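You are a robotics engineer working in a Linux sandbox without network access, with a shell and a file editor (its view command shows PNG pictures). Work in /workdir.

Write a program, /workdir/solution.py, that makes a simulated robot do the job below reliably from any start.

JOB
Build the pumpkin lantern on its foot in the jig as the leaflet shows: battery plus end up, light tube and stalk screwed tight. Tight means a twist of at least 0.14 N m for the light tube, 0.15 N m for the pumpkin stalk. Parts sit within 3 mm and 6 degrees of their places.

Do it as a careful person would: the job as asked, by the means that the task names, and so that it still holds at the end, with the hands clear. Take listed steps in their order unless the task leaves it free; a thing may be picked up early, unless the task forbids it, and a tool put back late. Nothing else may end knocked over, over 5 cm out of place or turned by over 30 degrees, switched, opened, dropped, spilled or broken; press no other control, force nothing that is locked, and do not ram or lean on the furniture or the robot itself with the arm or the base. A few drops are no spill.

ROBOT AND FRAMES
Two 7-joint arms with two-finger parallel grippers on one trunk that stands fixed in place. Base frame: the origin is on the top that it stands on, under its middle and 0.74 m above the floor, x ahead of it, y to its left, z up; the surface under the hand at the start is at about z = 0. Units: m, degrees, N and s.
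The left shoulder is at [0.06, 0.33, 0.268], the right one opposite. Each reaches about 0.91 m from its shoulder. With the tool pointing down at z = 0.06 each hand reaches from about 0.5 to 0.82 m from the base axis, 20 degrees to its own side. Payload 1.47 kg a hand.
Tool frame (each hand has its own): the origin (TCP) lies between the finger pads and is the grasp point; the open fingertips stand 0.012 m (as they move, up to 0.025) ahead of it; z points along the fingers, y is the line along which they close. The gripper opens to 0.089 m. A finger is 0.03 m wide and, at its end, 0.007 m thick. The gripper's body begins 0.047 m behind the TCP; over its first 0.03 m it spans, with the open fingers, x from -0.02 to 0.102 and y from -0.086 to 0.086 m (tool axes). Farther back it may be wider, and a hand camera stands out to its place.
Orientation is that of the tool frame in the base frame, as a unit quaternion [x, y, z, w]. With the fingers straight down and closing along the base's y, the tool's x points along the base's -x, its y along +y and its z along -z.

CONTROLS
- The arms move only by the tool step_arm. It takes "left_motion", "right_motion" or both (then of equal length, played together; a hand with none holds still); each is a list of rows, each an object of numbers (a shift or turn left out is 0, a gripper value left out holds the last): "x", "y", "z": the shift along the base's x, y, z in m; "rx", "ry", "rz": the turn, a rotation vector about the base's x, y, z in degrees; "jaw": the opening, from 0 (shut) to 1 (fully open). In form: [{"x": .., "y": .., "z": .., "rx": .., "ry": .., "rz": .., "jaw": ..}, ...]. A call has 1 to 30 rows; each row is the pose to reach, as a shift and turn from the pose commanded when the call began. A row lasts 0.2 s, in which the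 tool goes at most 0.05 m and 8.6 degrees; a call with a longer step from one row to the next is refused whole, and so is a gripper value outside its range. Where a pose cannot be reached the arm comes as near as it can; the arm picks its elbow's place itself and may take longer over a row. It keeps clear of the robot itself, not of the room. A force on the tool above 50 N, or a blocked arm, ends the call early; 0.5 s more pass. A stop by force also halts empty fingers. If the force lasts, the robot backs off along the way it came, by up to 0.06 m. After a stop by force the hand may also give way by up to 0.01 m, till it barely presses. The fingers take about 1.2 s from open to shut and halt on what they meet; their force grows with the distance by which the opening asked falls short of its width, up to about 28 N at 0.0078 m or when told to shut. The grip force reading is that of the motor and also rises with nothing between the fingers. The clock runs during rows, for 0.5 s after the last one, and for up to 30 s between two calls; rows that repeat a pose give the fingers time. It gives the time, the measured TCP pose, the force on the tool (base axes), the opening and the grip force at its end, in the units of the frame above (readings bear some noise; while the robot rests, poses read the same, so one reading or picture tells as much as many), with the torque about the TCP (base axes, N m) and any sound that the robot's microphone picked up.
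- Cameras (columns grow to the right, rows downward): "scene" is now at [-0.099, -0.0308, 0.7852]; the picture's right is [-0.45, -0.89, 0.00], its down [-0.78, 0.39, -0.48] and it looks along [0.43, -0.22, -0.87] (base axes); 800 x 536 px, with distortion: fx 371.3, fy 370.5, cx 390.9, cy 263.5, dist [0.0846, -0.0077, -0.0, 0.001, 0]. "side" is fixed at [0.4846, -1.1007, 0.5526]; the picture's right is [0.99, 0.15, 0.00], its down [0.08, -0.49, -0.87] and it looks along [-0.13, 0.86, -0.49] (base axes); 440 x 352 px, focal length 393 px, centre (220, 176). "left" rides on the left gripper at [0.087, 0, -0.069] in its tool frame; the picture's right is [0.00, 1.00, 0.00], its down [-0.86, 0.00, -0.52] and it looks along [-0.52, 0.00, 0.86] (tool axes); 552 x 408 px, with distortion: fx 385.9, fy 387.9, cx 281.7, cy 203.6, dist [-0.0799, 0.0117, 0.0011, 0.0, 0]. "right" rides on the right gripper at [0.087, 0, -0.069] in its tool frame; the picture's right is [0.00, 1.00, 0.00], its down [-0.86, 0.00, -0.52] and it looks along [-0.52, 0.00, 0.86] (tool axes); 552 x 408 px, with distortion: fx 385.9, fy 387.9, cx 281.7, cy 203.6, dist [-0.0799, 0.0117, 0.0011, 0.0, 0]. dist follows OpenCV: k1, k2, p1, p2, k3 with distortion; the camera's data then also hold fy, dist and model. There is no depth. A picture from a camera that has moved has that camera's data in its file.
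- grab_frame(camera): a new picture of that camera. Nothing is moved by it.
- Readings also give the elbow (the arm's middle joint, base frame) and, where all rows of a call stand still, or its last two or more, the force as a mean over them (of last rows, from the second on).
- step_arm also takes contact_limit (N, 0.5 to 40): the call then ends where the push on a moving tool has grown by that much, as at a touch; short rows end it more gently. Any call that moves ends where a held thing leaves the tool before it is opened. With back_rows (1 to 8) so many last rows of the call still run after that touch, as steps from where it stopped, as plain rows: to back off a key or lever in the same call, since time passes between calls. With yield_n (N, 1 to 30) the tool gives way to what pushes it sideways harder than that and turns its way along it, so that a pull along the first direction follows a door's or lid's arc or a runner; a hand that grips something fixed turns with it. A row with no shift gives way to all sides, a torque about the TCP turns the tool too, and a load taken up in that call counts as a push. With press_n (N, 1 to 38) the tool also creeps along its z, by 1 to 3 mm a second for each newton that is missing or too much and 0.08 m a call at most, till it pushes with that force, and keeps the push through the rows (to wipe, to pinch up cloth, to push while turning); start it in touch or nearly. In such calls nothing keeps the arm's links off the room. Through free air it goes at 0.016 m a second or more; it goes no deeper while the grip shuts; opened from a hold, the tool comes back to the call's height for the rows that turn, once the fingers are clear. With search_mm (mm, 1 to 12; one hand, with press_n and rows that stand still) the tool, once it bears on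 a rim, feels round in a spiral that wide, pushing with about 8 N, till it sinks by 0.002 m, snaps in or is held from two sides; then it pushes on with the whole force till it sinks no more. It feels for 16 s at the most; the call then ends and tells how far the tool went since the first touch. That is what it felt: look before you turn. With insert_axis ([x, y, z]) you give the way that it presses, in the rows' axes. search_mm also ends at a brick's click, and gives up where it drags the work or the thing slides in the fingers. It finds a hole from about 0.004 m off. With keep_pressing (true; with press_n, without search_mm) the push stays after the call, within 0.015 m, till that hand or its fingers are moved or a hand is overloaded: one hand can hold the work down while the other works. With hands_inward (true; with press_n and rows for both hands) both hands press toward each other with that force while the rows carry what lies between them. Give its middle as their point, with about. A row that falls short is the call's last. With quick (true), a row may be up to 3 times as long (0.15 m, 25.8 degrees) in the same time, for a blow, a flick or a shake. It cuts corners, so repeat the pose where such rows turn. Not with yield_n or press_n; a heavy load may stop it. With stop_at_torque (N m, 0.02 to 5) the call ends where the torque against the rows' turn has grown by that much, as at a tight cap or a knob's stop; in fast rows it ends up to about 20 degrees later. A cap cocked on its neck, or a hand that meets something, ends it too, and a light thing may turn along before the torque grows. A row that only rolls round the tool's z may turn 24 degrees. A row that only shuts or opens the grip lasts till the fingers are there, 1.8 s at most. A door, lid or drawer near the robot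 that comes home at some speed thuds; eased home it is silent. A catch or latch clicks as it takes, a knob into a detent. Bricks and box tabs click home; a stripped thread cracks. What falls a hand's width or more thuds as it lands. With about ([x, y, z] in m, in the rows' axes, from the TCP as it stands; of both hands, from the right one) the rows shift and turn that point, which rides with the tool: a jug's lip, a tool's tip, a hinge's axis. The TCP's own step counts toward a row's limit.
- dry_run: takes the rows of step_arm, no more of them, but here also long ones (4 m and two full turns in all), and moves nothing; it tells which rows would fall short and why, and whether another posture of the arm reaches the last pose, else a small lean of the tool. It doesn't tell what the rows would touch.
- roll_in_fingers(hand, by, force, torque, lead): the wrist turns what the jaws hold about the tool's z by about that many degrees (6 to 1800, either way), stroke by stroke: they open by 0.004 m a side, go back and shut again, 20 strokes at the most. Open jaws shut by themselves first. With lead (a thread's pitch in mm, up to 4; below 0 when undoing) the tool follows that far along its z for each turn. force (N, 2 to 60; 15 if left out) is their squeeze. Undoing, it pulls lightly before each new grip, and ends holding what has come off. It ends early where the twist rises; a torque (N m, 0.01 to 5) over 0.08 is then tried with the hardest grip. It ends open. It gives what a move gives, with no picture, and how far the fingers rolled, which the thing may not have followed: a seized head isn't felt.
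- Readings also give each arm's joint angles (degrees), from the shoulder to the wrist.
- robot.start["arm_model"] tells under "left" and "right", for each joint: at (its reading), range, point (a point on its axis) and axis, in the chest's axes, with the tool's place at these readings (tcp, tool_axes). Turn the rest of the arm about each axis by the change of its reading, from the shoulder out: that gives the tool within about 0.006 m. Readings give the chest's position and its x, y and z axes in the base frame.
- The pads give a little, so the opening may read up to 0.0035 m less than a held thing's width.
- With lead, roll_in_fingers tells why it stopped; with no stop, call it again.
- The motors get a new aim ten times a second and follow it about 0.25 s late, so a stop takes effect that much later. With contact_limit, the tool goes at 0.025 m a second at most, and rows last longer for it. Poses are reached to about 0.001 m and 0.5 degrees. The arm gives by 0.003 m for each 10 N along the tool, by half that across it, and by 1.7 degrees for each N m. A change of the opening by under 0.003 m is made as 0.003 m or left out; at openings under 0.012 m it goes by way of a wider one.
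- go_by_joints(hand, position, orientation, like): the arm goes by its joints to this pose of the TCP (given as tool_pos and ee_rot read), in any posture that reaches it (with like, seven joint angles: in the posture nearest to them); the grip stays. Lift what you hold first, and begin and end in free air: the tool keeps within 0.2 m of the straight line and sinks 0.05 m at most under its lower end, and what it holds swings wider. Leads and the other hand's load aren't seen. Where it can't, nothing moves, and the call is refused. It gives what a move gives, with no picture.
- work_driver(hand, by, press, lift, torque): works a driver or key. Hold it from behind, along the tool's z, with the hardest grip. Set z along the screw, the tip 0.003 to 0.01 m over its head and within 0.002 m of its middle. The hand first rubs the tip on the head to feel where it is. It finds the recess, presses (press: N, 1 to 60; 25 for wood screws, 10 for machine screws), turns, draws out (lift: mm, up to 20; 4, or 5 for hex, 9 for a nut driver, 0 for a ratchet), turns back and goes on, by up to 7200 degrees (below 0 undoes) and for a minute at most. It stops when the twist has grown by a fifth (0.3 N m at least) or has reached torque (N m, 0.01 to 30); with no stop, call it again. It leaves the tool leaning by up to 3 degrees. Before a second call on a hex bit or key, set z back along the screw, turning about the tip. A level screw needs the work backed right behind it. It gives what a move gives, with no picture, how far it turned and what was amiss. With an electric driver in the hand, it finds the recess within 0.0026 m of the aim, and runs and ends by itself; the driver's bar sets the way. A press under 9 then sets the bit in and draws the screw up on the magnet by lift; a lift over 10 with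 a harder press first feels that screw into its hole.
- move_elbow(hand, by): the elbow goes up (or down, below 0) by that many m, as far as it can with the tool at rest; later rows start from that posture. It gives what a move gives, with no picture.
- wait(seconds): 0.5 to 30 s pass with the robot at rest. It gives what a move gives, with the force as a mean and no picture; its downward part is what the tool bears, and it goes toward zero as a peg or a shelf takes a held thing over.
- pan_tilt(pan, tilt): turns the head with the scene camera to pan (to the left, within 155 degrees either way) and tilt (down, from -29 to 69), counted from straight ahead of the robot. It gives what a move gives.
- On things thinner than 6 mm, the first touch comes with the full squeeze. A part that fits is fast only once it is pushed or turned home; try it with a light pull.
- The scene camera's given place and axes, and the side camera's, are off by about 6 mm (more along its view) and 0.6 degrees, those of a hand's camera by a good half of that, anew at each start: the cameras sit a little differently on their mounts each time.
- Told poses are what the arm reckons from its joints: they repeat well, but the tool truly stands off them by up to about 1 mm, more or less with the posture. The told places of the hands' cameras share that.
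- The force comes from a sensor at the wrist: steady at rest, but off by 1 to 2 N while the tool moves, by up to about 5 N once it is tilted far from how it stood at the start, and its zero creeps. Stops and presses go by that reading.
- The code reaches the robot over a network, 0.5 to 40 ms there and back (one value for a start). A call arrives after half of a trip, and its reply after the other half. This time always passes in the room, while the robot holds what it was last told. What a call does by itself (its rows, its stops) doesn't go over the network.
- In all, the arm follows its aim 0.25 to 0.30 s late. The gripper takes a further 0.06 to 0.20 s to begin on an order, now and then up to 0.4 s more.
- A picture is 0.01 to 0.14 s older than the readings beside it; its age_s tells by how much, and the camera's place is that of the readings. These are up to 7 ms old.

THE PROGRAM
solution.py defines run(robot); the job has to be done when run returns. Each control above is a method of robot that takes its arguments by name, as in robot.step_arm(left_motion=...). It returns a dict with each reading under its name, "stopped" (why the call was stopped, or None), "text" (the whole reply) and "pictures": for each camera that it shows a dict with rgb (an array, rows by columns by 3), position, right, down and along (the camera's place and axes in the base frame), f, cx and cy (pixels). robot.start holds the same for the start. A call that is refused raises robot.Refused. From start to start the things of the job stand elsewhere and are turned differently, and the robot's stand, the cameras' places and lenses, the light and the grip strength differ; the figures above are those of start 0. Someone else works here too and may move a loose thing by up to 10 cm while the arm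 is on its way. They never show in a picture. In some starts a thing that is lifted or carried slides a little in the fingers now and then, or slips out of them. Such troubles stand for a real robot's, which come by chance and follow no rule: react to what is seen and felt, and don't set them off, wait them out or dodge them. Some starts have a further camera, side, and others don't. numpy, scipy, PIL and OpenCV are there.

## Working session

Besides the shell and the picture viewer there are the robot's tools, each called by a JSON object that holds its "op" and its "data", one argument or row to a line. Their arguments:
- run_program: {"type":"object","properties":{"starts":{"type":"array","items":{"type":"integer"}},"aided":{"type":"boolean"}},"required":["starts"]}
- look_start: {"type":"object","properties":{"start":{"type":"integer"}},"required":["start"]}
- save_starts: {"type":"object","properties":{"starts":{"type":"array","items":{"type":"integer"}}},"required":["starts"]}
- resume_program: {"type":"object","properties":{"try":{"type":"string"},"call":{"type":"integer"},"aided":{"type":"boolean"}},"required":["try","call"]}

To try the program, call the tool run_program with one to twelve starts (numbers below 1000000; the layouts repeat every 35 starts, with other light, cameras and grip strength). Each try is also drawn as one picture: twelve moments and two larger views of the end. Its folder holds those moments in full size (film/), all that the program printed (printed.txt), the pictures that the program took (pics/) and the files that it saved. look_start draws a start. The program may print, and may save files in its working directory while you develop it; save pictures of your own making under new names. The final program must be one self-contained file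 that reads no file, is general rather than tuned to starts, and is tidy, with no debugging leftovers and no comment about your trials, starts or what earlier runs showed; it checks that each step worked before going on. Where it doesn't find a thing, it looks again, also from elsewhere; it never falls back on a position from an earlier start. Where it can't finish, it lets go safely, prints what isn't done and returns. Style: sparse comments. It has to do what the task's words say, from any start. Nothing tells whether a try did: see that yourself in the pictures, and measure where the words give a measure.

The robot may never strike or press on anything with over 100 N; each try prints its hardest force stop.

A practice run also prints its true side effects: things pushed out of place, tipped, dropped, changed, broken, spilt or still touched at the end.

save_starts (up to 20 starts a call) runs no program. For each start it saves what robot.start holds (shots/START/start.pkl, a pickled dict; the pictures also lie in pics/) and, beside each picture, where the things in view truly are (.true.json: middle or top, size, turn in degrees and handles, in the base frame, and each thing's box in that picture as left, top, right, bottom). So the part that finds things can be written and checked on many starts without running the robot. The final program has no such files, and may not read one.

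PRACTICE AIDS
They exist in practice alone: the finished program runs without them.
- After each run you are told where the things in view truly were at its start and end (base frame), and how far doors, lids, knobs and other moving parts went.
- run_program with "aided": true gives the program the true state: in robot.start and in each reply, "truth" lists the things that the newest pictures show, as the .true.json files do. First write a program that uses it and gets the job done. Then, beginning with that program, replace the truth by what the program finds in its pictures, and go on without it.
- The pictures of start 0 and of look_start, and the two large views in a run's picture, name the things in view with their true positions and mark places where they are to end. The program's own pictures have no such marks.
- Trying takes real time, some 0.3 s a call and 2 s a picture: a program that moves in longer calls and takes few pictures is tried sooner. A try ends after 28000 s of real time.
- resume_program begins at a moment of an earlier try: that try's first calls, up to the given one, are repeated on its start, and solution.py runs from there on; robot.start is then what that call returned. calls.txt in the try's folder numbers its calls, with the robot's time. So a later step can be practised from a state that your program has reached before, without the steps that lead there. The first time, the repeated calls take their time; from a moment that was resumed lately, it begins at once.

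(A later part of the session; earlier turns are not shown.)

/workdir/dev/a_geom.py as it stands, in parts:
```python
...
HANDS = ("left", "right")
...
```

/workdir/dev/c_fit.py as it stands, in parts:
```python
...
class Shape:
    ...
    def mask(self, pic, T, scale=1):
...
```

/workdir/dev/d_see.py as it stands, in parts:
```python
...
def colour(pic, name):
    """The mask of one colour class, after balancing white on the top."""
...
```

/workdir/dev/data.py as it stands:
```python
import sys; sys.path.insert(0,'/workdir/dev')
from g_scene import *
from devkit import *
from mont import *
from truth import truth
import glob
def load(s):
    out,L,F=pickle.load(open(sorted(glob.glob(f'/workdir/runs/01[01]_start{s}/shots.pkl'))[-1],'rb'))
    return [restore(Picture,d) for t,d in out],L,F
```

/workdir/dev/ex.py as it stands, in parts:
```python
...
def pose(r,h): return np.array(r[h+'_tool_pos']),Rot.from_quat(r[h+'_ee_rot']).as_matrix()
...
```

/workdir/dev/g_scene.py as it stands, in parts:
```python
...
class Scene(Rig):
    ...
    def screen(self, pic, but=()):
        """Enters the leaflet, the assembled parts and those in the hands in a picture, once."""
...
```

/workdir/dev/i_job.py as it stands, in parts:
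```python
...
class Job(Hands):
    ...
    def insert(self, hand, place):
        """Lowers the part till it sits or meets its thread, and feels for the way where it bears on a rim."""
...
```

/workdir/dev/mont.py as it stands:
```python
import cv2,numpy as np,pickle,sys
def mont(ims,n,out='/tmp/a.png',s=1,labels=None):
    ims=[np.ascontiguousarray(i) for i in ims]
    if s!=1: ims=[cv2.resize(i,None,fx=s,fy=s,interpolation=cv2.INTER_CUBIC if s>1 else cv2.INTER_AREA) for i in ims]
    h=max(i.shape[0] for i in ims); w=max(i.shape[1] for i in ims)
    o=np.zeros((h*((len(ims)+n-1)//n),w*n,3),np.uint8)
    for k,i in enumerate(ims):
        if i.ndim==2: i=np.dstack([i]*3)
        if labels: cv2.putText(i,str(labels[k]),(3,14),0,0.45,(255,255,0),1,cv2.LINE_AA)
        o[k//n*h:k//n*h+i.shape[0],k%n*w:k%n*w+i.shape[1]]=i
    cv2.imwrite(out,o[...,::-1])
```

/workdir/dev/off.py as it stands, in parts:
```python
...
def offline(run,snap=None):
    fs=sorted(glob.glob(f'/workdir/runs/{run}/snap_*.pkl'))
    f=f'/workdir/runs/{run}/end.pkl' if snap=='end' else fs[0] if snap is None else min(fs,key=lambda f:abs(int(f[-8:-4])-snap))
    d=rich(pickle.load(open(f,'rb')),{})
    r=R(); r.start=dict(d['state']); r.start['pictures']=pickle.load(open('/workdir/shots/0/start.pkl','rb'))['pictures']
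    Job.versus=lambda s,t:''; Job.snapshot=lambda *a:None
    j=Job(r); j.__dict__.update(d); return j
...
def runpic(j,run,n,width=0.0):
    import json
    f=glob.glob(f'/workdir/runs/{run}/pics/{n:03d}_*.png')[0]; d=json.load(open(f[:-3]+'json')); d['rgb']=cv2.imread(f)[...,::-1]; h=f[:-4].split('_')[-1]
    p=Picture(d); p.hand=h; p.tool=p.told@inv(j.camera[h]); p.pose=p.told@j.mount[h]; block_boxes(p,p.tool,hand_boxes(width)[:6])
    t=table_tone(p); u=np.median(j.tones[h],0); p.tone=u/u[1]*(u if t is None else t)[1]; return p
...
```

```bash
cd /workdir/dev; cat c_fit.py d_see.py; cat dbg_tail.py
```

```text
from b_arm import *
#<<<


# ---------------------------------------------------------------- fitting models to pictures

class Shape:
    """A solid made of lofts; each loft is a stack of convex rings (stations, points, 3)."""

    def __init__(self, lofts):
        self.vertices = np.vstack([loft.reshape(-1, 3) for loft in lofts])
        self.slices, faces, first = [], [], 0
        for loft in lofts:
            n, m = loft.shape[:2]
            index = first + np.arange(n * m).reshape(n, m)
            self.slices += [index[i:i + 2].ravel() for i in range(n - 1)]
            after = np.roll(index, -1, 1)
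            faces += list(np.stack([index[:-1], after[:-1], after[1:], index[1:]], -1).reshape(-1, 4))
            faces += [index[0, ::-1], index[-1]]
            first += n * m
        self.normals = unit([np.cross(self.vertices[f], self.vertices[np.roll(f, -1)]).sum(0) for f in faces])
        sides = {}
        for k, f in enumerate(faces):
            for a, b in zip(f, np.roll(f, -1)):
                sides.setdefault((min(a, b), max(a, b)), []).append(k)
        self.edges, self.sides = np.array(list(sides)), np.array(list(sides.values()))
        self.faces = faces

    def surface(self, step):
        """Points about a step apart on the surface, with their normals."""
        points, normals = [], []
        for face, normal in zip(self.faces, self.normals):
            corners = self.vertices[face]
            n = int(np.ptp(corners, axis=0).max() / step) + 1
            u, v = (g.reshape(-1, 1, 1) for g in np.meshgrid(*[(np.arange(n) + 0.5) / n] * 2))
            rim = corners + u * (np.roll(corners, -1, 0) - corners)
            points.append((rim + v ** 2 * (corners.mean(0) - rim)).reshape(-1, 3))
            normals.append(np.tile(normal, (len(points[-1]), 1)))
        points, normals = np.vstack(points), np.vstack(normals)
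        keep = spread(points, step)
        return points[keep], normals[keep]

    def mask(self, pic, T, scale=1):
        local = apply(inv(pic.pose) @ T, self.vertices)
        out = np.zeros(pic.size[::-1] * scale, np.uint8)
        if local[:, 2].min() > 0.01:
            px = np.round(((pic.lens(local) + 0.5) * scale - 0.5) * 16).astype(np.int32)
            for s in self.slices:
                cv2.fillConvexPoly(out, cv2.convexHull(px[s]), 1, shift=4)
        return out

    def outline(self, pic, T, step=0.002):
        """Points on the outer contour in the shape's frame, and their outward normals in the picture."""
        eye = apply(inv(T), pic.pose[:3, 3])
        a, b = self.vertices[self.edges].transpose(1, 0, 2)
        facing = np.einsum("esk,ek->es", self.normals[self.sides], eye - (a + b) / 2) > 0
        rim = np.flatnonzero(facing[:, 0] != facing[:, 1])
        count = np.maximum(1, np.round(np.linalg.norm(b - a, axis=1)[rim] / step)).astype(int)
        share = ((np.arange(count.sum()) - np.repeat(count.cumsum() - count, count) + 0.5) / np.repeat(count, count))[:, None]
        rim = np.repeat(rim, count)
        points = a[rim] + share * (b - a)[rim]
        px, normal = edge_normals(pic, T, points, (b - a)[rim])
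        mask = self.mask(pic, T, 2)
        ahead, behind = (sample(mask, (px + s * 1.2 * normal) * 2 + 0.5) > 0 for s in (1, -1))
        normal[ahead] *= -1
        keep = (ahead != behind) & pic.inside(px, 4)
        return points[keep], normal[keep]


def spread(points, step):
    """Indices of points that lie at least a step apart, the outermost first."""
    tree, free, keep = cKDTree(points), np.ones(len(points), bool), []
    for i in np.argsort(-np.linalg.norm(points - points.mean(0), axis=1)):
        if free[i]:
            keep.append(i)
            free[tree.query_ball_point(points[i], step)] = False
    return keep


def edge_normals(pic, T, points, along):
    px = pic.project(apply(T, points))
    tangent = unit(pic.project(apply(T, points + 1e-4 * unit(along))) - px)
    return px, tangent[:, ::-1] * [1, -1]


def sample(image, px):
    px = np.asarray(px, np.float32)
    flat = px.reshape(len(px), -1, 2)
    out = cv2.remap(image, flat[..., 0], flat[..., 1], cv2.INTER_LINEAR, borderMode=cv2.BORDER_REPLICATE)
    return out.reshape(px.shape[:-1] + image.shape[2:])


def find_edges(image, px, normal, reach):
    """Offsets along the normals to the strongest edge, and its strength.

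    In a plain image only a falling edge counts; in a colour image any change does."""
    t = np.arange(-reach - 1, reach + 1.01, 0.5)
    side = normal[:, None, ::-1] * [1, -1]
    line = px[:, None] + t[:, None] * normal[:, None]
    profile = sum(sample(image, line + s * side) for s in (-0.7, 0, 0.7)) / 3
    change = profile[:, :-2] - profile[:, 2:]
    change = np.linalg.norm(change, axis=2) if change.ndim == 3 else change
    t = t[1:-1]
    peak = (change[:, 1:-1] >= change[:, :-2]) & (change[:, 1:-1] >= change[:, 2:])
    best = np.argmax(peak * change[:, 1:-1] * (1 - 0.5 * (t[1:-1] / reach) ** 2), 1) + 1
    row = np.arange(len(px))
    left, mid, right = (change[row, best + k] for k in (-1, 0, 1))
    fine = np.clip(0.5 * (left - right) / np.minimum(left - 2 * mid + right, -1e-6), -0.5, 0.5)
    return t[best] + 0.5 * fine, mid * peak[row, best - 1]


def solve(residuals, sigma, offset, scale, rounds=4):
    """Robust Gauss-Newton on pixel residuals, with a prior that pulls offset + x to zero."""
    x, sigma = np.zeros(len(sigma)), np.asarray(sigma, float)
    r = residuals(x)
    J = np.column_stack([(residuals(d) - r) / 1e-5 for d in np.eye(len(x)) * 1e-5])
    for _ in range(rounds):
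        e = r + J @ x
        w = 1 / (1 + (e / scale) ** 2) ** 2 / scale ** 2 / 4
        H = J.T @ (J * w[:, None]) + np.diag(sigma ** -2)
        x = x - np.linalg.solve(H, J.T @ (w * e) + (offset + x) / sigma ** 2)
    return x, r + J @ x
from c_fit import *
#<<<


# ---------------------------------------------------------------- colours

def pixel_grid(pic, step):
    return np.stack(np.meshgrid(*[np.arange(step // 2, n, step) for n in pic.size]), -1).reshape(-1, 2)


def table_tone(pic):
    """The colour of the bare top in this picture, or None if too little of it shows."""
    grid = pixel_grid(pic, 8)
    c = cv2.blur(pic.rgb, (5, 5))[grid[:, 1], grid[:, 0]] + 1.0
    x, y, _ = pic.on_plane(grid, 0).T
    grey = ((x > 0) & (x < 0.8) & (abs(y) < 0.6) & (c.min(1) > 0.72 * c.max(1)) & (c[:, 1] > 50) & (c.max(1) < 215)
            & (pic.hidden[grid[:, 1], grid[:, 0]] == 0))
    return np.median(c[grey] / c[grey, 1:2], 0) * np.median(c[grey, 1]) if grey.sum() > 150 else None


def closed(mask, size):
    return cv2.morphologyEx(mask.astype(np.uint8), cv2.MORPH_CLOSE, cv2.getStructuringElement(cv2.MORPH_ELLIPSE, (size, size)))


def colour(pic, name):
    """The mask of one colour class, after balancing white on the top."""
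    if "hsv" not in pic.cache:
        smooth = (cv2.GaussianBlur(pic.rgb.astype(np.float32), (0, 0), 0.8) + 1) / pic.tone.astype(np.float32)
        pic.cache["hsv"] = cv2.split(cv2.cvtColor(smooth, cv2.COLOR_RGB2HSV))
    if name not in pic.cache:
        h, s, v = pic.cache["hsv"]
        rules = {
            "orange": lambda: (h > 6) & (h < 29) & ((s > 0.64) & (v > 0.5) | (s > 0.45) & (v > 1.25)),
            "brown": lambda: (h > 12) & (h < 30.5) & (s > np.where(v < 0.45, 0.19, 0.3)) & (s < 0.68) & (v < 1.15),
            "wood": lambda: (h > 30.5) & (h < 44) & (s > 0.27) & (s < 0.62) & (v > 0.75),
            "lime": lambda: (h > 68) & (h < 99) & (s > 0.38),
            "green": lambda: (h > 99) & (h < 140) & (s > 0.22),
            "cream": lambda: (s < 0.25) & (v > 1.36) | (v > 0.48) & (s > 0.065) & (s < 0.33) & (h > 22) & (h < 65),
            "blue": lambda: closed((h > 205) & (h < 255) & (s > 0.2) & (v > 0.22), 9),
            "gold": lambda: closed((h > 26) & (h < 52) & (s > 0.3), 7),
            "black": lambda: (s < 0.3) & (v < 0.68)}
        pic.cache[name] = rules[name]().astype(np.float32)
    return pic.cache[name]


def light(pic):
    """The picture in linear light, where a blurred edge stays in its place."""
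    if "light" not in pic.cache:
        pic.cache["light"] = (((pic.rgb + 1.0) / pic.tone) ** 2.2).astype(np.float32)
    return pic.cache["light"]


def hull_mask(pic, points):
    local = apply(inv(pic.pose), points)
    ahead = local[:, 2] > 0.35 * np.linalg.norm(local, axis=1)
    mask = np.zeros(pic.size[::-1], np.uint8)
    if ahead.sum() > 2:
        cv2.fillConvexPoly(mask, cv2.convexHull(np.round(pic.lens(local[ahead])).astype(np.int32)), 1)
    return mask


def grown(mask, size):
    return cv2.dilate(mask, np.ones((size, size), np.uint8))


def block(pic, points, mask=None):
    """Enters the hull of these points, or a mask of them, in the picture's depth."""
    where = grown(hull_mask(pic, points) if mask is None else mask, 7) > 0
    pic.depth[where] = np.minimum(pic.depth[where], np.linalg.norm(points - pic.pose[:3, 3], axis=1).min())


def block_boxes(pic, T, boxes):
    eye = apply(inv(T), pic.pose[:3, 3])
    for lo, hi in boxes:
        y, x = np.nonzero(hull_mask(pic, apply(T, box_points(lo, hi, 0.015)))[::2, ::2])
        if len(x):
            rays = pic.rays(np.column_stack([2 * x, 2 * y])) @ T[:3, :3] + 1e-9
            depth = np.full(pic.depth.shape, FAR, np.float32)
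            depth[2 * y, 2 * x] = np.minimum((lo - eye) / rays, (hi - eye) / rays).max(1)
            pic.depth = np.minimum(pic.depth, cv2.erode(depth, np.ones((5, 5), np.uint8)))


# ---------------------------------------------------------------- leaflet and foot

BOARD = np.array([[-0.21, -0.096, 0.002], [0.21, -0.096, 0.002], [0.21, 0.056, 0.264], [-0.21, 0.056, 0.264]])
FOOT_TOP, FOOT_FLAT, SLOT_RADIUS = 0.018, 0.046, 0.031
# Edges of a fully open finger as its own camera sees them, in the tool frame.
FINGER_EDGES = np.array([[[10, 44.5, 11.8], [-10, 44.5, 11.8]], [[-15.05, 44.5, 6], [-15.05, 44.5, -8]],
                         [[15.3, 51.66, 8.5], [15.3, 51.66, -2]], [[15.3, 46.8, 10.9], [15.3, 50, 10.9]]]) / 1000
MOUNT_PLAY = np.repeat([0.004, 0.006], 3)


def flat(x, y, yaw, z=0.0):
    return frame((x, y, z), turn(EZ, yaw))


def along_edges(corners, n):
    """Points along a closed polygon, and the direction of the edge at each."""
    step = np.roll(corners, -1, 0) - corners
    share = (np.arange(n)[:, None, None] + 0.5) / n
    return (corners + share * step).reshape(-1, 3), np.tile(unit(step), (n, 1))


def leaflet_points():
    share = np.linspace(0, 1, 24)[:, None, None]
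    front = np.linspace(BOARD[0], BOARD[1], 32) + share * (BOARD[3] - BOARD[0])
    back = np.linspace(BOARD[3], BOARD[2], 16) + share[::2] * [0, 0.04, -0.264]
    return np.vstack([front.reshape(-1, 3), back.reshape(-1, 3), box_points([-0.21, -0.096, 0], [0.21, 0.096, 0], 0.02)])


def find_leaflet(pic, near=None):
    """The pose of the leaflet, whose rim is brighter than what lies round it, and that contrast."""
    bright = np.log(cv2.GaussianBlur((pic.rgb / pic.tone).min(2).astype(np.float32), (0, 0), 1.2) + 0.05)
    bright[pic.hidden > 0] = np.nan
    bright = cv2.copyMakeBorder(bright[1:-1, 1:-1], 1, 1, 1, 1, cv2.BORDER_CONSTANT, value=np.nan)
    rim, along = along_edges(BOARD, 12)
    inward = np.cross(unit(np.cross(BOARD[1] - BOARD[0], BOARD[3] - BOARD[0])), along)
    best, span = (np.array([0.55, 0, -90.0]), [0.36, 0.52, 66]) if near is None else (near, [0.12, 0.12, 18])
    for step, spin in ((0.02, 6), (0.006, 2), (0.002, 0.5)):
        xy = np.stack(np.meshgrid(*[c + np.arange(-s, s + 1e-6, step) for c, s in zip(best[:2], span)], [0]), -1)
        xy, found = xy.reshape(-1, 1, 3), []
        for yaw in best[2] + np.arange(-span[2], span[2] + 1e-6, spin):
            a, b = (sample(bright, pic.project(xy + (rim + s * (0.7 * step + 0.003) * inward) @ turn(EZ, yaw).T))
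                    for s in (1, -1))
            score = np.nansum(np.clip(a - np.maximum(b, 0.05), -0.1, 0.25), 1) / len(rim)
            found.append((score.max(), *xy[score.argmax(), 0, :2], yaw))
        contrast, *best = max(found)
        span = [1.5 * step, 1.5 * step, 1.5 * spin]
    return np.array(best), contrast


def top_view(pic, image, centre, reach, step, z):
    ticks = np.arange(-reach, reach + step / 2, step)
    points = np.stack(np.meshgrid(centre[0] + ticks, centre[1] + ticks, [z]), -1)[:, :, 0]
    px = pic.project(points)
    return sample(image * (pic.hidden == 0), px) * pic.inside(px), points


def find_foot(pic, centre, reach):
    """A first pose of the foot, a dark disc within six wooden blocks, and how well it matches."""
    step = 0.002
    dark, points = top_view(pic, colour(pic, "black"), centre, reach + 0.07, step, 0.016)
    wood = top_view(pic, colour(pic, "wood"), centre, reach + 0.07, step, 0.016)[0]
    x, y = np.meshgrid(*[np.arange(-35, 36) * step] * 2)
    disc = (np.hypot(x, y) < 0.044).astype(np.float32)
    dark = cv2.filter2D(dark, -1, disc / disc.sum())
    found = []
    for yaw in np.arange(0, 60, 3.0):
        a = np.radians(wrap(np.degrees(np.arctan2(y, x)) - yaw, 60))
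        blocks = ((abs(np.hypot(x, y) * np.cos(a) - 0.054) < 0.007) & (abs(np.hypot(x, y) * np.sin(a)) < 0.015))
        score = dark * cv2.filter2D(wood, -1, (blocks / blocks.sum()).astype(np.float32))
        found.append((score.max(), *points.reshape(-1, 3)[score.argmax(), :2], yaw))
    score, *best = max(found)
    return flat(*best), score


def foot_edges(pic, T):
    """Points on the foot's rim and slots, with normals that point from light to dark."""
    corners = np.array([heading(30 + 60 * k) for k in range(6)]) * FOOT_FLAT / np.cos(np.pi / 6) + FOOT_TOP * EZ
    points, along = along_edges(corners, 14)
    inward = np.cross(EZ, along)
    sheer = (inward * unit(apply(inv(T), pic.pose[:3, 3]) - points)).sum(1) > -0.01
    parts = [(points[sheer], along[sheer])]
    slot = np.array([[1, -1, 0], [1, 1, 0], [-1, 1, 0], [-1, -1, 0]]) * [0.0043, 0.0063, 0] + [SLOT_RADIUS, 0, FOOT_TOP]
    parts += [along_edges(slot @ turn(EZ, 60 * k).T, 3) for k in range(6)]
    points, along = (np.vstack(p) for p in zip(*parts))
    px, normal = edge_normals(pic, T, points, along)
    normal *= np.sign(((pic.project(apply(T, points + 1e-3 * np.cross(EZ, along))) - px) * normal).sum(1))[:, None]
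    keep = pic.inside(px, 6) & (sample(pic.hidden, px) == 0)
    return points[keep], px[keep], normal[keep]


def fit_fingers(pics):
    """A first correction of the camera's mount, and the fingers' outline as (points, normals, pixels)."""
    pic, image = pics[0], np.max([light(p)[..., 1] for p in pics], 0)
    a, b = np.vstack([FINGER_EDGES, FINGER_EDGES * [1, -1, 1]]).transpose(1, 0, 2)
    points, along = np.linspace(a, b, 40).reshape(-1, 3), np.tile(b - a, (40, 1))
    px, normal = edge_normals(pic, pic.tool, points, along)
    middle = np.sign(points[:, 1:2]) * [0, 0.047, 0] + [0.003, 0, -0.003]
    normal *= np.sign(((pic.project(apply(pic.tool, middle)) - px) * normal).sum(1))[:, None]
    local, ticks = apply(inv(pic.told) @ pic.tool, points), np.arange(-0.012, 0.012, 0.0007)
    bright, found = np.log(cv2.GaussianBlur(image, (0, 0), 1) + 0.03), []
    for z in np.arange(-0.018, 0.019, 0.002):
        shifts = np.stack(np.meshgrid(ticks, ticks, [z]), -1).reshape(-1, 1, 3)
        px = pic.lens(local[::3] - shifts)
        score = np.clip(sample(bright, px - 2 * normal[::3]) - sample(bright, px + 2 * normal[::3]), -0.3, 0.8).mean(1)
        found.append((score.max(), *shifts[score.argmax(), 0]))
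    d = np.r_[max(found)[1:], 0, 0, 0]
    for reach in (4, 2, 1.5):
        px = pic.lens(apply(inv(twist(d)), local))
        at = px + find_edges(image ** 0.7, px, normal, reach)[0][:, None] * normal
        d = d + solve(lambda x: ((pic.lens(apply(inv(twist(d + x)), local)) - at) * normal).sum(1), MOUNT_PLAY, d, reach / 3)[0]
    return twist(d), (points, normal, at)


def fit_foot(pics, T, calibrate=False):
    """Refines the foot's pose and, if asked, finds the correction of the camera's mount. Also gives the share that fits."""
    mount, fingers = fit_fingers(pics) if calibrate else (inv(pics[0].told) @ pics[0].pose, None)
    sigma = np.r_[0.02, 0.02, 2e-4, 1e-3, 1e-3, 0.1, MOUNT_PLAY * (1 if calibrate else 1e-5)]
    for reach in (12, 10, 8) * calibrate + (6, 4, 2.5, 1.5, 1.5):
        seen = []
        for pic in pics:
            pic.pose = pic.told @ mount
            points, px, normal = foot_edges(pic, T)
            if len(points):
                offset, strength = find_edges(light(pic)[..., 1] ** 0.7, px, normal, reach)
                seen.append((pic, *[v[strength > 0.012] for v in (points, normal, px + offset[:, None] * normal)]))
        count = sum(len(s[1]) for s in seen)
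        if count < 20:
            return T, mount, 0.0

        def residuals(x):
            marks = [(T @ twist(x[:6]), *s) for s in seen] + ([(pics[0].tool, pics[0], *fingers)] if calibrate else [])
            return np.concatenate([((pic.lens(apply(inv(pic.pose @ twist(x[6:])) @ pose, points)) - at) * normal).sum(1)
                                   for pose, pic, points, normal, at in marks])

        lean = rotvec(turn(EZ, -bearing(T[:3, 0])) @ T[:3, :3])
        drift = np.r_[mount[:3, 3], rotvec(mount[:3, :3])] * calibrate
        x, left = solve(residuals, sigma, np.r_[0, 0, T[2, 3], lean[:2], 0, drift], max(0.35, reach / 3))
        T, mount = T @ twist(x[:6]), mount @ twist(x[6:])
    if calibrate: log("fingers", np.median(abs(left[count:])), np.mean(abs(left[count:]) < 0.8))  # DBG
    return T, mount, np.mean(abs(left[:count]) < 0.8)
import pickle, traceback, time, copy
OBJ = {('k', k.name): k for k in KINDS}; OBJ.update({('g', k.name, i): g for k in KINDS for i, g in enumerate(GRASPS[k])}); IDS = {id(v): k for k, v in OBJ.items()}
def plain(o):
    if id(o) in IDS: return ('OBJ', IDS[id(o)])
    if isinstance(o, (Thing, Picture)): return (type(o).__name__, id(o), {k: plain(v) for k, v in o.__dict__.items() if k != 'cache'})
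    if isinstance(o, dict): return {k: plain(v) for k, v in o.items()}
    if isinstance(o, list): return [plain(v) for v in o]
    if isinstance(o, tuple): return ('tuple', [plain(v) for v in o])
    return o
def snapshot(job, step, why, quiet=False):
    if not quiet: log('TROUBLE', step.__name__, why, '|', ' < '.join(f'{f.name}:{f.lineno}' for f in traceback.extract_tb(why.__traceback__)[:0:-1]) if why else '')
    d = {k: v for k, v in job.__dict__.items() if k not in ('robot', 'cells', 'arms', 'state', 'drops', 'follow')}
    d['state'] = {k: v for k, v in job.state.items() if k != 'pictures'}
    d['LOG'] = [] if quiet else list(LOG)[-6:]
    pickle.dump(plain(d), open(f'step_{NOW[0]:04.0f}.pkl' if quiet else f'snap_{NOW[0]:04.0f}.pkl' if why else 'end.pkl', 'wb'))
Job.snapshot = snapshot
def run(robot):
    t0 = time.time(); job = Job(robot); job.build()
    log('cpu', time.process_time(), 'wall', t0 % 1e4, time.time() - t0, 'MB', resource.getrusage(0).ru_maxrss // 1024); snapshot(job, run, None)

def versus(job, seen):
    V = seen.kind.shape.vertices; c = apply(seen.pose, (V.min(0) + V.max(0)) / 2)
    ts = [t for t in getattr(job, 'truth', None) or [] if seen.kind.name in t['name']]
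    if not ts: return ''
    t = min(ts, key=lambda t: np.linalg.norm(c - t['centre']))
    return f"| err {(c - t['centre']) * 1000} tilt {angle(seen.pose[:3, 2], EZ):.0f}/{t['tilt']}"
Job.versus = versus

PRESS = ['']
def trace(job, name, arguments, reply):
    press = ''.join(l for l in reply['text'].split('\n') if 'hardest press' in l)
    if name != 'wait':
        print(f"{NOW[0]:.1f}", name, arguments.get('hand', ''), *[np.degrees(job.joints(h)).round().astype(int).tolist() for h in HANDS], np.round(arguments.get('like', [])).astype(int).tolist(), file=open('moves.txt', 'a'))
    if press != PRESS[0]: PRESS[0] = press; log('PRESS', name, press)
Job.trace = trace
def rich(o, seen):
    if isinstance(o, tuple):
        if o[0] == 'OBJ': return OBJ.get(o[1])
        if o[0] == 'tuple': return tuple(rich(v, seen) for v in o[1])
        if o[1] not in seen:
            c = {'Thing': Thing, 'Picture': Picture}[o[0]]; x = seen[o[1]] = c.__new__(c); x.__dict__.update(rich(o[2], seen))
            if c is Picture: x.cache = {}
        return seen[o[1]]
    if isinstance(o, dict): return {k: rich(v, seen) for k, v in o.items()}
    if isinstance(o, list): return [rich(v, seen) for v in o]
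    return o
def resumed(robot, snap):
    d = rich(pickle.load(open('/workdir/runs/' + snap, 'rb')), {}); d.pop('LOG'); st = d.pop('state'); st.update(robot.start)
    st['pictures'] = {h: robot.grab_frame(camera=h)['pictures'][h] for h in HANDS}
    class W:
        start = st
        def __getattr__(s, k): return getattr(robot, k)
    job = Job(W()); job.__dict__.update(d); return job
def finish(job):
    job.ready = True; job.build(); snapshot(job, run, None)
```

```bash
cd /workdir/dev; cat e_parts.py; python3 off.py 044_start15 774 4
```

```text
from d_see import *
#<<<


# ---------------------------------------------------------------- the parts

def lathe(profile, n=24, flutes=0.0):
    a = np.linspace(0, 2 * np.pi, n, endpoint=False)
    ring = np.column_stack([np.cos(a), np.sin(a), 0 * a]) * (1 + flutes * np.cos(7 * a))[:, None]
    return np.array([r * ring + z * EZ for z, r in profile]) / 1000


def lobe_lofts():
    """The origin lies midway between the tabs, z runs along them and x points to the belly."""
    table = np.array([[0, 25.6, 8.2, 9.4, 30.0], [0.35, 23.2, 8.5, 8.8, 28.0], [0.62, 18.5, 7.6, 8.7, 23.9],
                      [0.84, 11.6, 7.6, 6.5, 18.8], [1, 1.1, 4.7, 6.4, 11.6]])
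    table = np.vstack([table[:0:-1] * [-1, 1, 1, 1, 1], table])
    u = np.linspace(-1, 1, 19)
    u = (u + np.sin(u * np.pi / 2)) / 2
    middle, outer, inner, half = CubicSpline(table[:, 0], table[:, 1:])(u).T[..., None]
    a = np.linspace(0, 2 * np.pi, 20, endpoint=False)
    x = middle + np.where(np.cos(a) > 0, outer, inner) * np.cos(a)
    body = np.stack([x, half * np.sin(a), 42.6 * u[:, None] + 0 * x], -1)
    tab = np.array([[[i * (4.0 - cut), j * (6.0 - cut), z] for i, j in ((1, -1), (1, 1), (-1, 1), (-1, -1))]
                    for z, cut in ((42.6, 0), (53.8, 0), (56, 1.5))])
    return [body / 1000, tab / 1000, tab[::-1] * [1, 1, -1] / 1000]


def leaf_lofts():
    side = np.array([[10, 3.1], [12.5, 8], [16.2, 12.3], [22.5, 15.8], [28.7, 16.2], [35, 13.8], [43.3, 8.1], [51.7, 0.2]])
    rim = np.vstack([side * [1, -1], side[::-1]])
    return [lathe([(0, 11), (8, 11)]), np.array([np.column_stack([rim, np.full(len(rim), z)]) for z in (0, 2)]) / 1000]


class Kind:
    """Shape and colours of a part. Paint lists (up to this z, colour); downs are its ways of resting."""

    def __init__(self, name, lofts, paint, mark, tint, downs, symmetry, count=1, least=0.45):
        self.name, self.shape, self.paint, self.symmetry, self.count = name, Shape(lofts), paint, symmetry, count
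        self.mark, self.tint, self.least = mark, np.array(tint, np.float32), least
        self.points, self.normals = self.shape.surface(0.004)
        self.hull = self.points[spread(self.points, 0.013)]
        self.centre = self.points.mean(0)
        self.radius = np.linalg.norm(self.points - self.centre, axis=1).max()
        self.probes = spread(self.points, self.radius / 7)
        self.rests = []
        for down in downs:
            R = axes(-np.array(down, float), EY).T
            self.rests.append(frame(-(R @ self.centre) * [1, 1, 0] - (self.shape.vertices @ R[2]).min() * EZ, R))

    def outline(self, pic, T):
        """The outer contour and the near side of the line between two colours."""
        points, normal = self.shape.outline(pic, T)
        if len(self.paint) > 1:
            z = next(top for top, name in self.paint if name)
            out = np.array([heading(a) for a in range(0, 360, 10)])
            out = out[out @ unit(apply(inv(T), pic.pose[:3, 3]) - z * EZ) > 0.25]
            ring = out * self.shape.vertices[0, 0] + z * EZ
            if len(ring):
                px, across = edge_normals(pic, T, ring, np.cross(EZ, out))
                across *= np.sign(((pic.project(apply(T, ring + 1e-3 * EZ)) - px) * across).sum(1))[:, None]
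                points, normal = np.vstack([points, ring[pic.inside(px, 4)]]), np.vstack([normal, across[pic.inside(px, 4)]])
        return points, normal

    def colours(self, points):
        """For each colour, which of these points have it."""
        band = np.searchsorted([top for top, _ in self.paint], points[:, 2])
        return [(name, band == k) for k, (_, name) in enumerate(self.paint) if name]


BATTERY = Kind("battery", [lathe([(0, 7), (33.5, 7), (48.8, 7), (48.9, 2.7), (50.5, 2.7)])],
               [(0.0005, None), (0.0335, "blue"), (0.0475, "gold"), (1, None)], ("blue", 0.002), (0.7, 0, -0.7), [-EZ, EX, EZ], 0, least=0.35)
TUBE = Kind("light tube", [lathe([(0, 16.5), (16, 16.5), (16.1, 16), (97.5, 16), (99.5, 14), (99.6, 3.9), (133, 3.9)])],
            [(0.016, "black"), (0.1, "cream"), (1, None)], ("cream", 0.008), (0, 0, 0), [EX, -EZ], 0)
LOBE = Kind("lobe", lobe_lofts(), [(1, "orange")], ("orange", 0.008), (1, -1.3, 0), [(1, 0, 0.19), (-0.6, 0.8, 0), -EX], 360, 6)
CROWN = Kind("crown", [lathe([(0, 43.6), (8, 43.6), (14.4, 38.6), (14.5, 13), (24.4, 13)], 40)],
             [(1, "green")], ("green", 0.012), (-0.6, 1.2, -0.6), [-EZ, EZ, (0.36, 0, 1)], 0)
LEAF = Kind("leaf", leaf_lofts(), [(1, "lime")], ("lime", 0.005), (0, 1, -1.3), [-EZ, (0.147, 0, 1)], 360)
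STALK = Kind("stalk", [lathe([(0, 13.5), (3, 13.5), (8, 12.2), (16, 11.25), (24, 11), (32, 11.4)], 28, 0.065)],
             [(1, "brown")], ("brown", 0.006), (1, 0, -1), [-EZ, (1, 0, 0.07), EZ], 360 / 7, least=0.6)
KINDS = (LOBE, CROWN, LEAF, TUBE, STALK, BATTERY)
SOCKET = Shape([lathe([(18, 10), (32, 10)])])


class Thing:
    """A part at a pose, which is in the tool frame while a hand holds it."""

    def __init__(self, kind, pose, quality=0.0):
        self.kind, self.pose, self.quality = kind, pose, quality
        self.shown, self.placed, self.grasp, self.misses, self.pushed, self.berth = 0.0, False, None, 0, [], 0.003

    def centre(self):
        return apply(self.pose, self.kind.centre)


def soft(pic, name):
    if ("soft", name) not in pic.cache:
        pic.cache["soft", name] = cv2.GaussianBlur(colour(pic, name), (0, 0), 1.0)
    return pic.cache["soft", name]


def unexplained(pic, kind):
    """The mask of this kind's colour, without the robot, the leaflet and the assembled parts of that kind."""
    return colour(pic, kind.mark[0]) * (pic.fixed | pic.parts.get(kind.name, 0) == 0)


def contrast(pic, kind):
    """The picture with one more channel in which this kind stands out."""
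    if kind not in pic.cache:
        f = light(pic)
        pic.cache[kind] = np.dstack([f ** 0.6, 3 * (f @ kind.tint) / (f.sum(2) + 0.25)])
    return pic.cache[kind]


def cover_depth(pic, kind):
    """The picture's depth together with look-alikes, and the racks and lobes behind which a smaller part may lie."""
    if ("cover", kind) not in pic.cache:
        depth = np.where(pic.parts.get(kind.name, 0), np.float32(0), pic.depth)
        for name, height in [("orange", 0.04)] * (kind is not LOBE) + [("wood", 0.02)] * (kind not in (LOBE, BATTERY)):
            y, x = np.nonzero(cv2.morphologyEx(colour(pic, name), cv2.MORPH_OPEN, np.ones((7, 7), np.uint8)))
            if len(x):
                far = np.linalg.norm(pic.on_plane(np.column_stack([x, y]), height) - pic.pose[:3, 3], axis=1)
                depth[y, x] = np.minimum(depth[y, x], far)
        pic.cache["cover", kind] = depth
    return pic.cache["cover", kind]


def agreement(kind, pics, poses):
    """For many poses: the share of the near side that is in view, the share of that in the right colour, and its area."""
    poses = np.asarray(poses)
    points, normals = kind.points[kind.probes], kind.normals[kind.probes]
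    right, seen, near, area = np.zeros((4, len(poses)))
    for pic in pics:
        T = (inv(pic.pose) @ poses).transpose(0, 2, 1)
        local = points @ T[:, :3, :3] + T[:, 3:, :3]
        px = pic.lens(local)
        facing = np.maximum(-((normals @ T[:, :3, :3]) * unit(local)).sum(2), 0)
        clear = pic.inside(px) & (sample(cover_depth(pic, kind), px) > np.linalg.norm(local, axis=2)) & (local[..., 2] > 0.02)
        area += (facing * clear).mean(1) / len(pics)
        for name, which in kind.colours(points):
            weight = np.minimum(3 * facing[:, which], 1) / np.sqrt(which.sum())
            right += (weight * clear[:, which] * sample(soft(pic, name), px[:, which])).sum(1)
            seen += (weight * clear[:, which]).sum(1)
            near += weight.sum(1)
    return seen / (near + 1e-6), right / (seen + 1e-6), area


def likeness(kind, pics, poses):
    seen, right, _ = agreement(kind, pics, poses)
    return seen * right + 0.6 * (1 - seen)


def support(kind, pics, poses):
    """Unlike the likeness, this grows with the area that a pose explains."""
    _, right, area = agreement(kind, pics, poses)
    return 3 * area * (2 * right - 1)


def moved(T, about, d):
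    """The pose after a small motion d that is given in the frame about."""
    return about @ twist(d) @ inv(about) @ T


def shaken(kind, pics, T, about, sigma, rng, rounds=4, judge=likeness):
    """The pose near T whose colours agree best, by a narrowing random search."""
    mean, sigma = np.zeros(6), np.asarray(sigma, float)
    width = sigma
    for _ in range(rounds):
        d = mean + rng.normal(size=(250, 6)) * width
        steps = np.tile(np.eye(4), (len(d), 1, 1))
        steps[:, :3, :3], steps[:, :3, 3] = Rotation.from_rotvec(d[:, 3:]).as_matrix(), d[:, :3]
        score = judge(kind, pics, about @ steps @ inv(about) @ T) - 0.003 * ((d / sigma) ** 2).sum(1)
        best = d[np.argsort(-score)[:20]]
        mean, width = best.mean(0), best.std(0) + 0.05 * sigma
    return moved(T, about, mean)


def fit(kind, pics, T, about, sigma, reaches=(8, 5, 3, 2, 1.5)):
    """Lays the outline on the pictures' edges; sigma is the freedom in the frame about. Gives a Thing.

    The pose is that of the first picture's hand; the other hand may see it a little shifted."""
    total, start, sigma = np.zeros(9), T, np.r_[sigma, [0.001] * 3]

    def poses(d):
        pose = moved(start, about, d[:6])
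        return {pic: pose if pic.hand == pics[0].hand else shifted(pose, d[6:]) for pic in pics}

    for reach in reaches:
        seen, count = [], 0
        for pic, T in poses(total).items():
            points, normal = kind.outline(pic, T)
            if not len(points):
                continue
            px = pic.project(apply(T, points))
            clear = sample(cover_depth(pic, kind), px + normal) > np.linalg.norm(apply(T, points) - pic.pose[:3, 3], axis=1) + 0.002
            offset, strength = find_edges(contrast(pic, kind), px, normal, reach)
            good = strength > 0.04
            for name, which in kind.colours(points):
                if len(kind.paint) == 1:
                    rough, fall = find_edges(soft(pic, name), px[which], normal[which], reach + 1.5)
                    good[which] &= fall > 0.15
                    offset[which] = rough if reach > 3 else offset[which]
            count += clear.sum()
            seen.append((pic, *[v[good & clear] for v in (points, normal, px + offset[:, None] * normal)]))
        if sum(len(s[1]) for s in seen) < 8:
            return Thing(kind, start)

        def residuals(x):
            pose = poses(total + x)
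            return np.concatenate([((pic.project(apply(pose[pic], points)) - at) * normal).sum(1) for pic, points, normal, at in seen])

        x, left = solve(residuals, sigma, total, max(0.4, reach / 3))
        total = total + x
    T = moved(start, about, total[:6])
    shown, right, _ = agreement(kind, pics, [T])
    thing = Thing(kind, T, np.exp(-(left / 1.2) ** 2).sum() / count * min(1, right[0] / 0.8))
    thing.shown = shown[0]
    return thing


def freedom(kind, T, views):
    """How far a part at rest may differ from the pose T, in the base's axes."""
    askew = min(abs(angle(T[:3, 2], EZ) - angle(rest[:3, 2], EZ)) for rest in kind.rests) > 3
    spin = 0.3 if kind.symmetry or askew or abs(T[2, 2]) < 0.9 else 1e-4
    lean = (0.12 if views > 1 else 0.03) if kind is LOBE or askew else 0.01 if abs(T[2, 2]) < 0.9 else 0.002
    return np.array([0.01, 0.01, 0.008 if views > 1 else 0.002, lean, lean, spin])


def refit(kind, pics, T):
    thing = fit(kind, pics, T, frame(apply(T, kind.centre)), freedom(kind, T, len(pics)))
    sunk = -apply(thing.pose, kind.shape.vertices)[:, 2].min()
    thing.pose = shifted(thing.pose, np.clip(sunk, 0, 0.002) * EZ)
    return thing


def locate(kind, pics, pixel, rng, credit, aloft):
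    """The pose that best explains the patch at this pixel of the first picture: a resting one, or one aloft if allowed."""
    ticks = np.linspace(-0.45, 0.45, 5) * kind.radius
    shifts = np.stack(np.meshgrid(ticks, ticks, [0]), -1).reshape(-1, 3)
    guesses = []
    for order, rest in enumerate(kind.rests):
        period = kind.symmetry if abs(rest[2, 2]) > 0.99 else 360
        for lift in (0, 0.018) if len(pics) > 1 or kind is LOBE else (0,):
            spot = pics[0].on_plane([pixel], apply(rest, kind.centre)[2] + lift)[0]
            poses = np.array([[flat(*spot[:2], yaw, lift) @ rest] * len(shifts) for yaw in np.arange(0, period + 0.1, 15)])
            poses[..., :3, 3] += shifts
            poses = poses.reshape(-1, 4, 4)
            weight = 3 if len(pics) == 1 else 1
            odds = 0.04 * order * weight + 3 * lift * (weight - 1)
            score = likeness(kind, pics, poses) - odds / 3 - lift
            best = poses[score.argmax()]
            guesses.append((score.max(), odds, best))
            long = 0 if kind is LEAF else 2
            opposed = poses[:, :3, long] @ best[:3, long] < -0.7
            if opposed.any():
                guesses.append((score[opposed].max(), odds, poses[opposed][score[opposed].argmax()]))
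    guesses.sort(key=lambda g: -g[0])
    found = [(-1, Thing(kind, guesses[0][2]))]
    for score, odds, T in guesses[:6]:
        best = max(f[0] for f in found)
        if score > max(0.5, guesses[0][0] - (0.15 if best > 0.7 else 0.3)) and best < 0.88:
            about, sigma = frame(apply(T, kind.centre)), freedom(kind, T, len(pics))
            T = shaken(kind, pics, T, about, np.minimum(sigma, [kind.radius / 8] * 3 + [0.12] * 3), rng, 3)
            thing = refit(kind, pics, T)
            found.append((credit(thing) - odds, thing))
    if aloft and len(pics) > 1 and max(f[0] for f in found) < 0.62:
        thing = locate_aloft(kind, pics, pixel, rng)
        if thing.quality > 0.5:
            found.append((credit(thing) - 0.08, thing))
    return max(found, key=lambda f: f[0])[1]


def locate_aloft(kind, pics, pixel, rng):
    """The same at any height and in any attitude, from two pictures."""
    def size(pic):
        return kind.radius * pic.focal[0] / np.linalg.norm(spot + 0.04 * EZ - pic.pose[:3, 3])

    spot = pics[0].on_plane([pixel], 0)[0]
    patch = np.argwhere(unexplained(pics[0], kind))[:, ::-1]
    for _ in range(3):
        pixel = np.vstack([pixel, patch[np.linalg.norm(patch - pixel, axis=1) < size(pics[0])]]).mean(0)
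    ray = np.vstack([pics[0].on_plane([pixel], z) for z in np.arange(0.005, 0.18, 0.003)])
    blurred, px = cv2.GaussianBlur(unexplained(pics[1], kind), (0, 0), 0.3 * size(pics[1])), pics[1].project(ray)
    match = sample(blurred, px) * pics[1].inside(px)
    if match.max() < 0.1:
        return Thing(kind, frame(spot))
    painted = kind.points[dict(kind.colours(kind.points))[kind.mark[0]]].mean(0)
    poses = np.array([frame(ray[match.argmax()] - R @ painted, R) for R in Rotation.random(1500, rng).as_matrix()])
    score, sigma, found = support(kind, pics, poses), np.repeat([kind.radius / 6, 0.25], 3), []
    for _ in range(6):
        T = poses[score.argmax()]
        score[(poses[:, :3, 2] @ T[:3, 2] > 0.85) & ((poses[:, :3, 0] @ T[:3, 0] > 0.8) | (kind.symmetry < 360))] = -9
        T = shaken(kind, pics, T, frame(apply(T, kind.centre)), sigma, rng, 5, support)
        found.append(fit(kind, pics, T, frame(apply(T, kind.centre)), sigma))
    return max(found, key=lambda t: t.quality + 0.1 * t.shown)
lobe [ 0.37 -0.12  0.06] q0.87 s0.91 True 0
crown [ 0.33 -0.1   0.11] q0.77 s0.98 True 0
battery [ 0.33 -0.1   0.03] q0.73 s1.00 True 0
lobe [ 0.37 -0.08  0.06] q0.82 s0.88 True 0
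lobe [ 0.33 -0.15  0.06] q0.83 s0.87 True 0
light tube [ 0.33 -0.1   0.07] q0.71 s1.00 True 0
lobe [ 0.33 -0.05  0.06] q0.73 s0.84 True 0
lobe [ 0.29 -0.07  0.06] q0.69 s0.89 True 0
lobe [ 0.29 -0.12  0.06] q0.72 s0.85 True 0
stalk [ 0.52 -0.41  0.01] q0.97 s0.46 False 0
```

View /tmp/a.png

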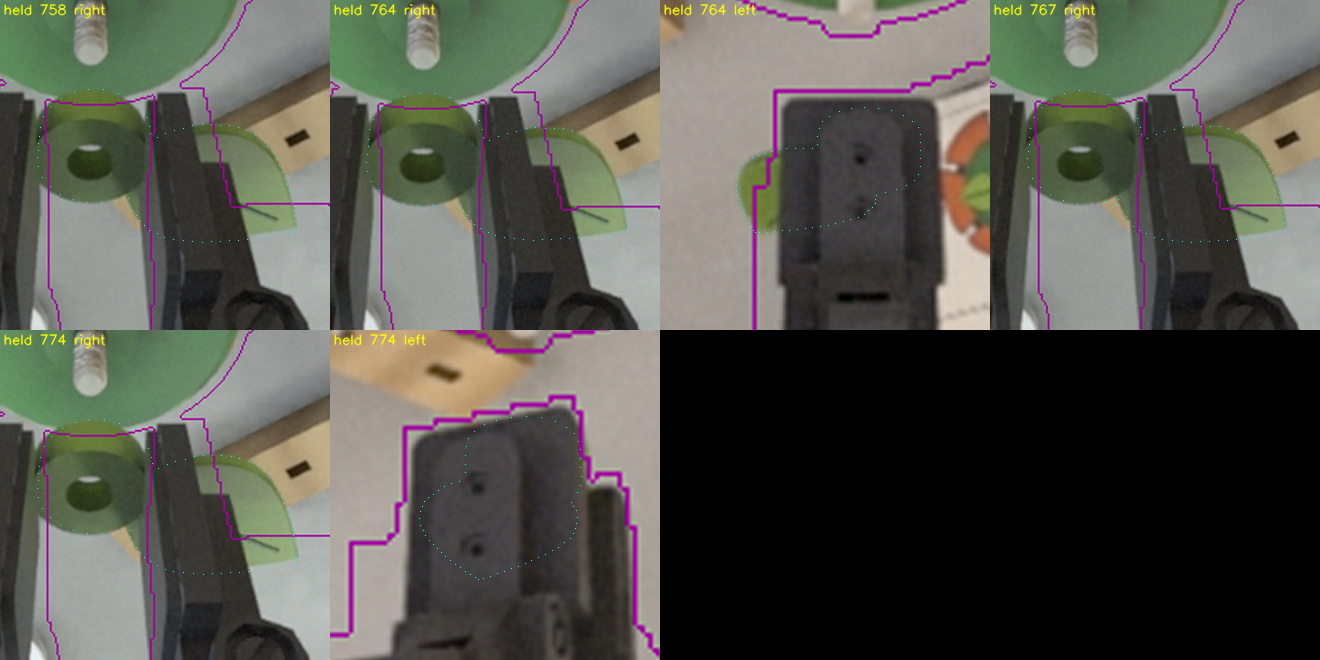

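```bash
cd /workdir/dev; cat > /tmp/t1.py <<'E'
import sys; sys.path.insert(0,'/workdir/dev')
from off import *
j=offline('044_start15',774)
for tag,t,kind,pics,T,*_ in j.LOG[-4:]:
    for p in pics:
        colour(p,'lime'); h,s,v=p.cache['hsv']
        m=cv2.erode(kind.shape.mask(p,T),np.ones((5,5),np.uint8))>0
        m&=p.depth>0.1 if 0 else m
        px=np.argwhere(m); d=p.depth[m]
        far=np.linalg.norm(T[:3,3]-p.pose[:3,3])
        ok=d>far
        if ok.sum()<5: continue
        print(tag,t,p.hand,ok.sum(),'h',np.percentile(h[m][ok],[5,25,50,75,95]).round(),'s',np.percentile(s[m][ok],[5,25,50,75,95]).round(2),'v',np.percentile(v[m][ok],[5,25,50,75,95]).round(2))
E
python3 /tmp/t1.py; cat t_det.py | head -60; grep -h "held leaf" ../runs/04[4]*/log.txt ../runs/039*/log.txt | cut -c1-60
```

```text
held 757.9 right 5072 h [ 77.  81.  85.  89. 100.] s [0.24 0.31 0.36 0.5  0.66] v [0.22 0.33 0.48 0.63 0.88]
held 764.5 right 5348 h [ 76.  81.  84.  89. 100.] s [0.21 0.31 0.36 0.49 0.66] v [0.22 0.34 0.49 0.63 0.89]
held 764.5 left 52 h [80. 81. 81. 81. 82.] s [0.54 0.59 0.63 0.65 0.65] v [0.71 0.73 0.75 0.76 0.77]
held 766.9 right 5068 h [ 77.  81.  85.  89. 100.] s [0.23 0.32 0.36 0.51 0.66] v [0.22 0.33 0.49 0.63 0.89]
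held 773.7 right 5080 h [77. 81. 84. 89. 99.] s [0.23 0.31 0.36 0.49 0.65] v [0.23 0.34 0.49 0.63 0.89]
from data import *
NAME={'battery':BATTERY,'pumpkin lobe':LOBE,'light tube':TUBE,'pumpkin crown':CROWN,'pumpkin leaf':LEAF,'pumpkin stalk':STALK}
def mid(t):
    V=t.kind.shape.vertices; return apply(t.pose,(V.min(0)+V.max(0))/2)
class R: pass
for s in map(int,sys.argv[1:]):
    P,L,F=load(s); r=R(); r.start=pickle.load(open(f'/workdir/shots/{s}/start.pkl','rb'))
    sc=Scene(r); sc.set_leaflet((L[0,3],L[1,3],bearing(L[:3,0]))); sc.foot=F
    t0=time.time()
    for p in P: p.fixed=None; p.parts={}
    for p in P: sc.observe([p])
    print(s,'time',round(time.time()-t0,1),len(P),'wood',len(sc.solids['wood']))
    rest=list(sc.things); o=''
    for t in truth(s):
        if t['name'] not in NAME: continue
        c=[u for u in rest if u.kind is NAME[t['name']] and np.linalg.norm(mid(u)-t['centre'])<0.03]
        if not c: o+=f" MISS {t['name']}{t['centre']};"; continue
        u=min(c,key=lambda u:np.linalg.norm(mid(u)-t['centre'])); rest.remove(u)
        o+=f" {u.kind.name[:4]} {np.linalg.norm(mid(u)-t['centre'])*1000:.0f}mm q{u.quality:.2f} t{angle(u.pose[:3,2],EZ):.0f}/{t['tilt']}"+(f" x{angle(u.pose[:3,0],-EZ):.0f}" if u.kind is LOBE else '')+';'
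    print(o); print('  extra',[(u.kind.name,mid(u),round(u.quality,2)) for u in rest])
[758] held leaf right ['r'] q0.86 s0.83 [-0.01  0.92  0.42] 
[748] held leaf right ['r'] q0.36 s0.61 [ 1.   -1.74  0.48] 
[756] held leaf right ['r', 'l'] q0.22 s0.32 [ 0.32 -0.76  1
[758] held leaf right ['r'] q0.22 s0.64 [ 0.48 -0.79  1.08] 
[764] held leaf right ['r', 'l'] q0.30 s0.42 [ 2.79 -1.14 -2
[767] held leaf right ['r'] q0.23 s0.64 [ 0.57 -0.69  1.08] 
[774] held leaf right ['r', 'l'] q0.16 s0.32 [ 0.53 -0.48  1
[778] held leaf right ['r'] q0.77 s0.61 [-0.29 -1.44  0.39] 
[789] held leaf right ['r', 'l'] q0.29 s0.48 [ 0.47 -0.68  0
[818] held leaf right ['r'] q0.67 s0.82 [ 0.15 -1.45  1.42] 
[721] held leaf left ['l'] q0.68 s0.94 [-0.34  0.68  0.91] [
[684] held leaf right ['r'] q0.87 s0.70 [-0.1   0.13  0.64] 
[711] held leaf right ['r'] q0.84 s0.88 [1.16 0.68 1.23] [ 0
[708] held leaf right ['r'] q0.71 s0.78 [-0.22 -0.94  0.23] 
[828] held leaf left ['l'] q0.93 s0.94 [0.17 0.23 1.75] [ 0.
[779] held leaf left ['l'] q0.92 s0.83 [1.63 0.55 0.78] [-0.
[755] held leaf right ['r'] q0.67 s0.73 [-0.24 -0.4   1.63] 
[722] held leaf left ['l'] q0.77 s0.89 [0.23 0.69 1.31] [-0.
[691] held leaf right ['r'] q0.95 s0.80 [ 0.01 -0.02  0.71] 
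[725] held leaf left ['l'] q0.86 s0.98 [-1.91  0.54  2.14] [
[727] held leaf right ['r'] q0.74 s0.78 [-0.36 -0.91  0.69] 
[779] held leaf right ['r'] q0.78 s1.00 [-0.24 -0.88  0.5 ] 
[775] held leaf right ['r'] q0.27 s0.69 [-0.93  1.62  0.58] 
[787] held leaf right ['r', 'l'] q0.52 s0.59 [-1.19  1.29  0
[862] held leaf right ['r'] q0.69 s0.89 [1.28 0.8  0.13] [-0
```

```bash
cd /workdir/dev; cat > /tmp/t2.py <<'E'
import sys; sys.path.insert(0,'/workdir/dev')
from off import *
res=[]
for run in sorted(glob.glob('/workdir/runs/044_*')+glob.glob('/workdir/runs/039_*')):
    run=os.path.basename(run); j=offline(run,'end')
    for f in sorted(glob.glob(f'/workdir/runs/{run}/pics/*.png'))[4::2]:
        n,h=os.path.basename(f)[:-4].split('_')[:2]
        if h not in HANDS: continue
        p=runpic(j,run,int(n)); j.things=[]; j.screen(p)
        old=colour(p,'lime'); H,S,V=p.cache['hsv']
        new=((H>68)&(H<99)&(S>0.2)&(p.fixed==0)).astype(np.uint8)
        n_,lab,st,_=cv2.connectedComponentsWithStats(new)
        d=cv2.distanceTransform(new,cv2.DIST_L2,3)
        for k in range(1,n_):
            if st[k,4]>60 and d[lab==k].max()>3 and old[lab==k].mean()<0.3:
                y,x=np.argwhere(lab==k).mean(0).astype(int)
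                im=p.rgb.copy(); cv2.drawContours(im,cv2.findContours((lab==k).astype(np.uint8),cv2.RETR_LIST,cv2.CHAIN_APPROX_NONE)[0],-1,(255,0,255))
                im=cv2.getRectSubPix(im,(200,200),(float(x),float(y)))
                res.append((d[lab==k].max(),f'{run[-5:]} {n} {d[lab==k].max():.0f}',im))
res.sort(key=lambda r:-r[0]); print(len(res))
mont([r[2] for r in res[:30]],6,labels=[r[1] for r in res[:30]])
E
time python3 /tmp/t2.py
```

```text
21
real	0m23.149s
user	0m22.228s
sys	0m0.958s
```

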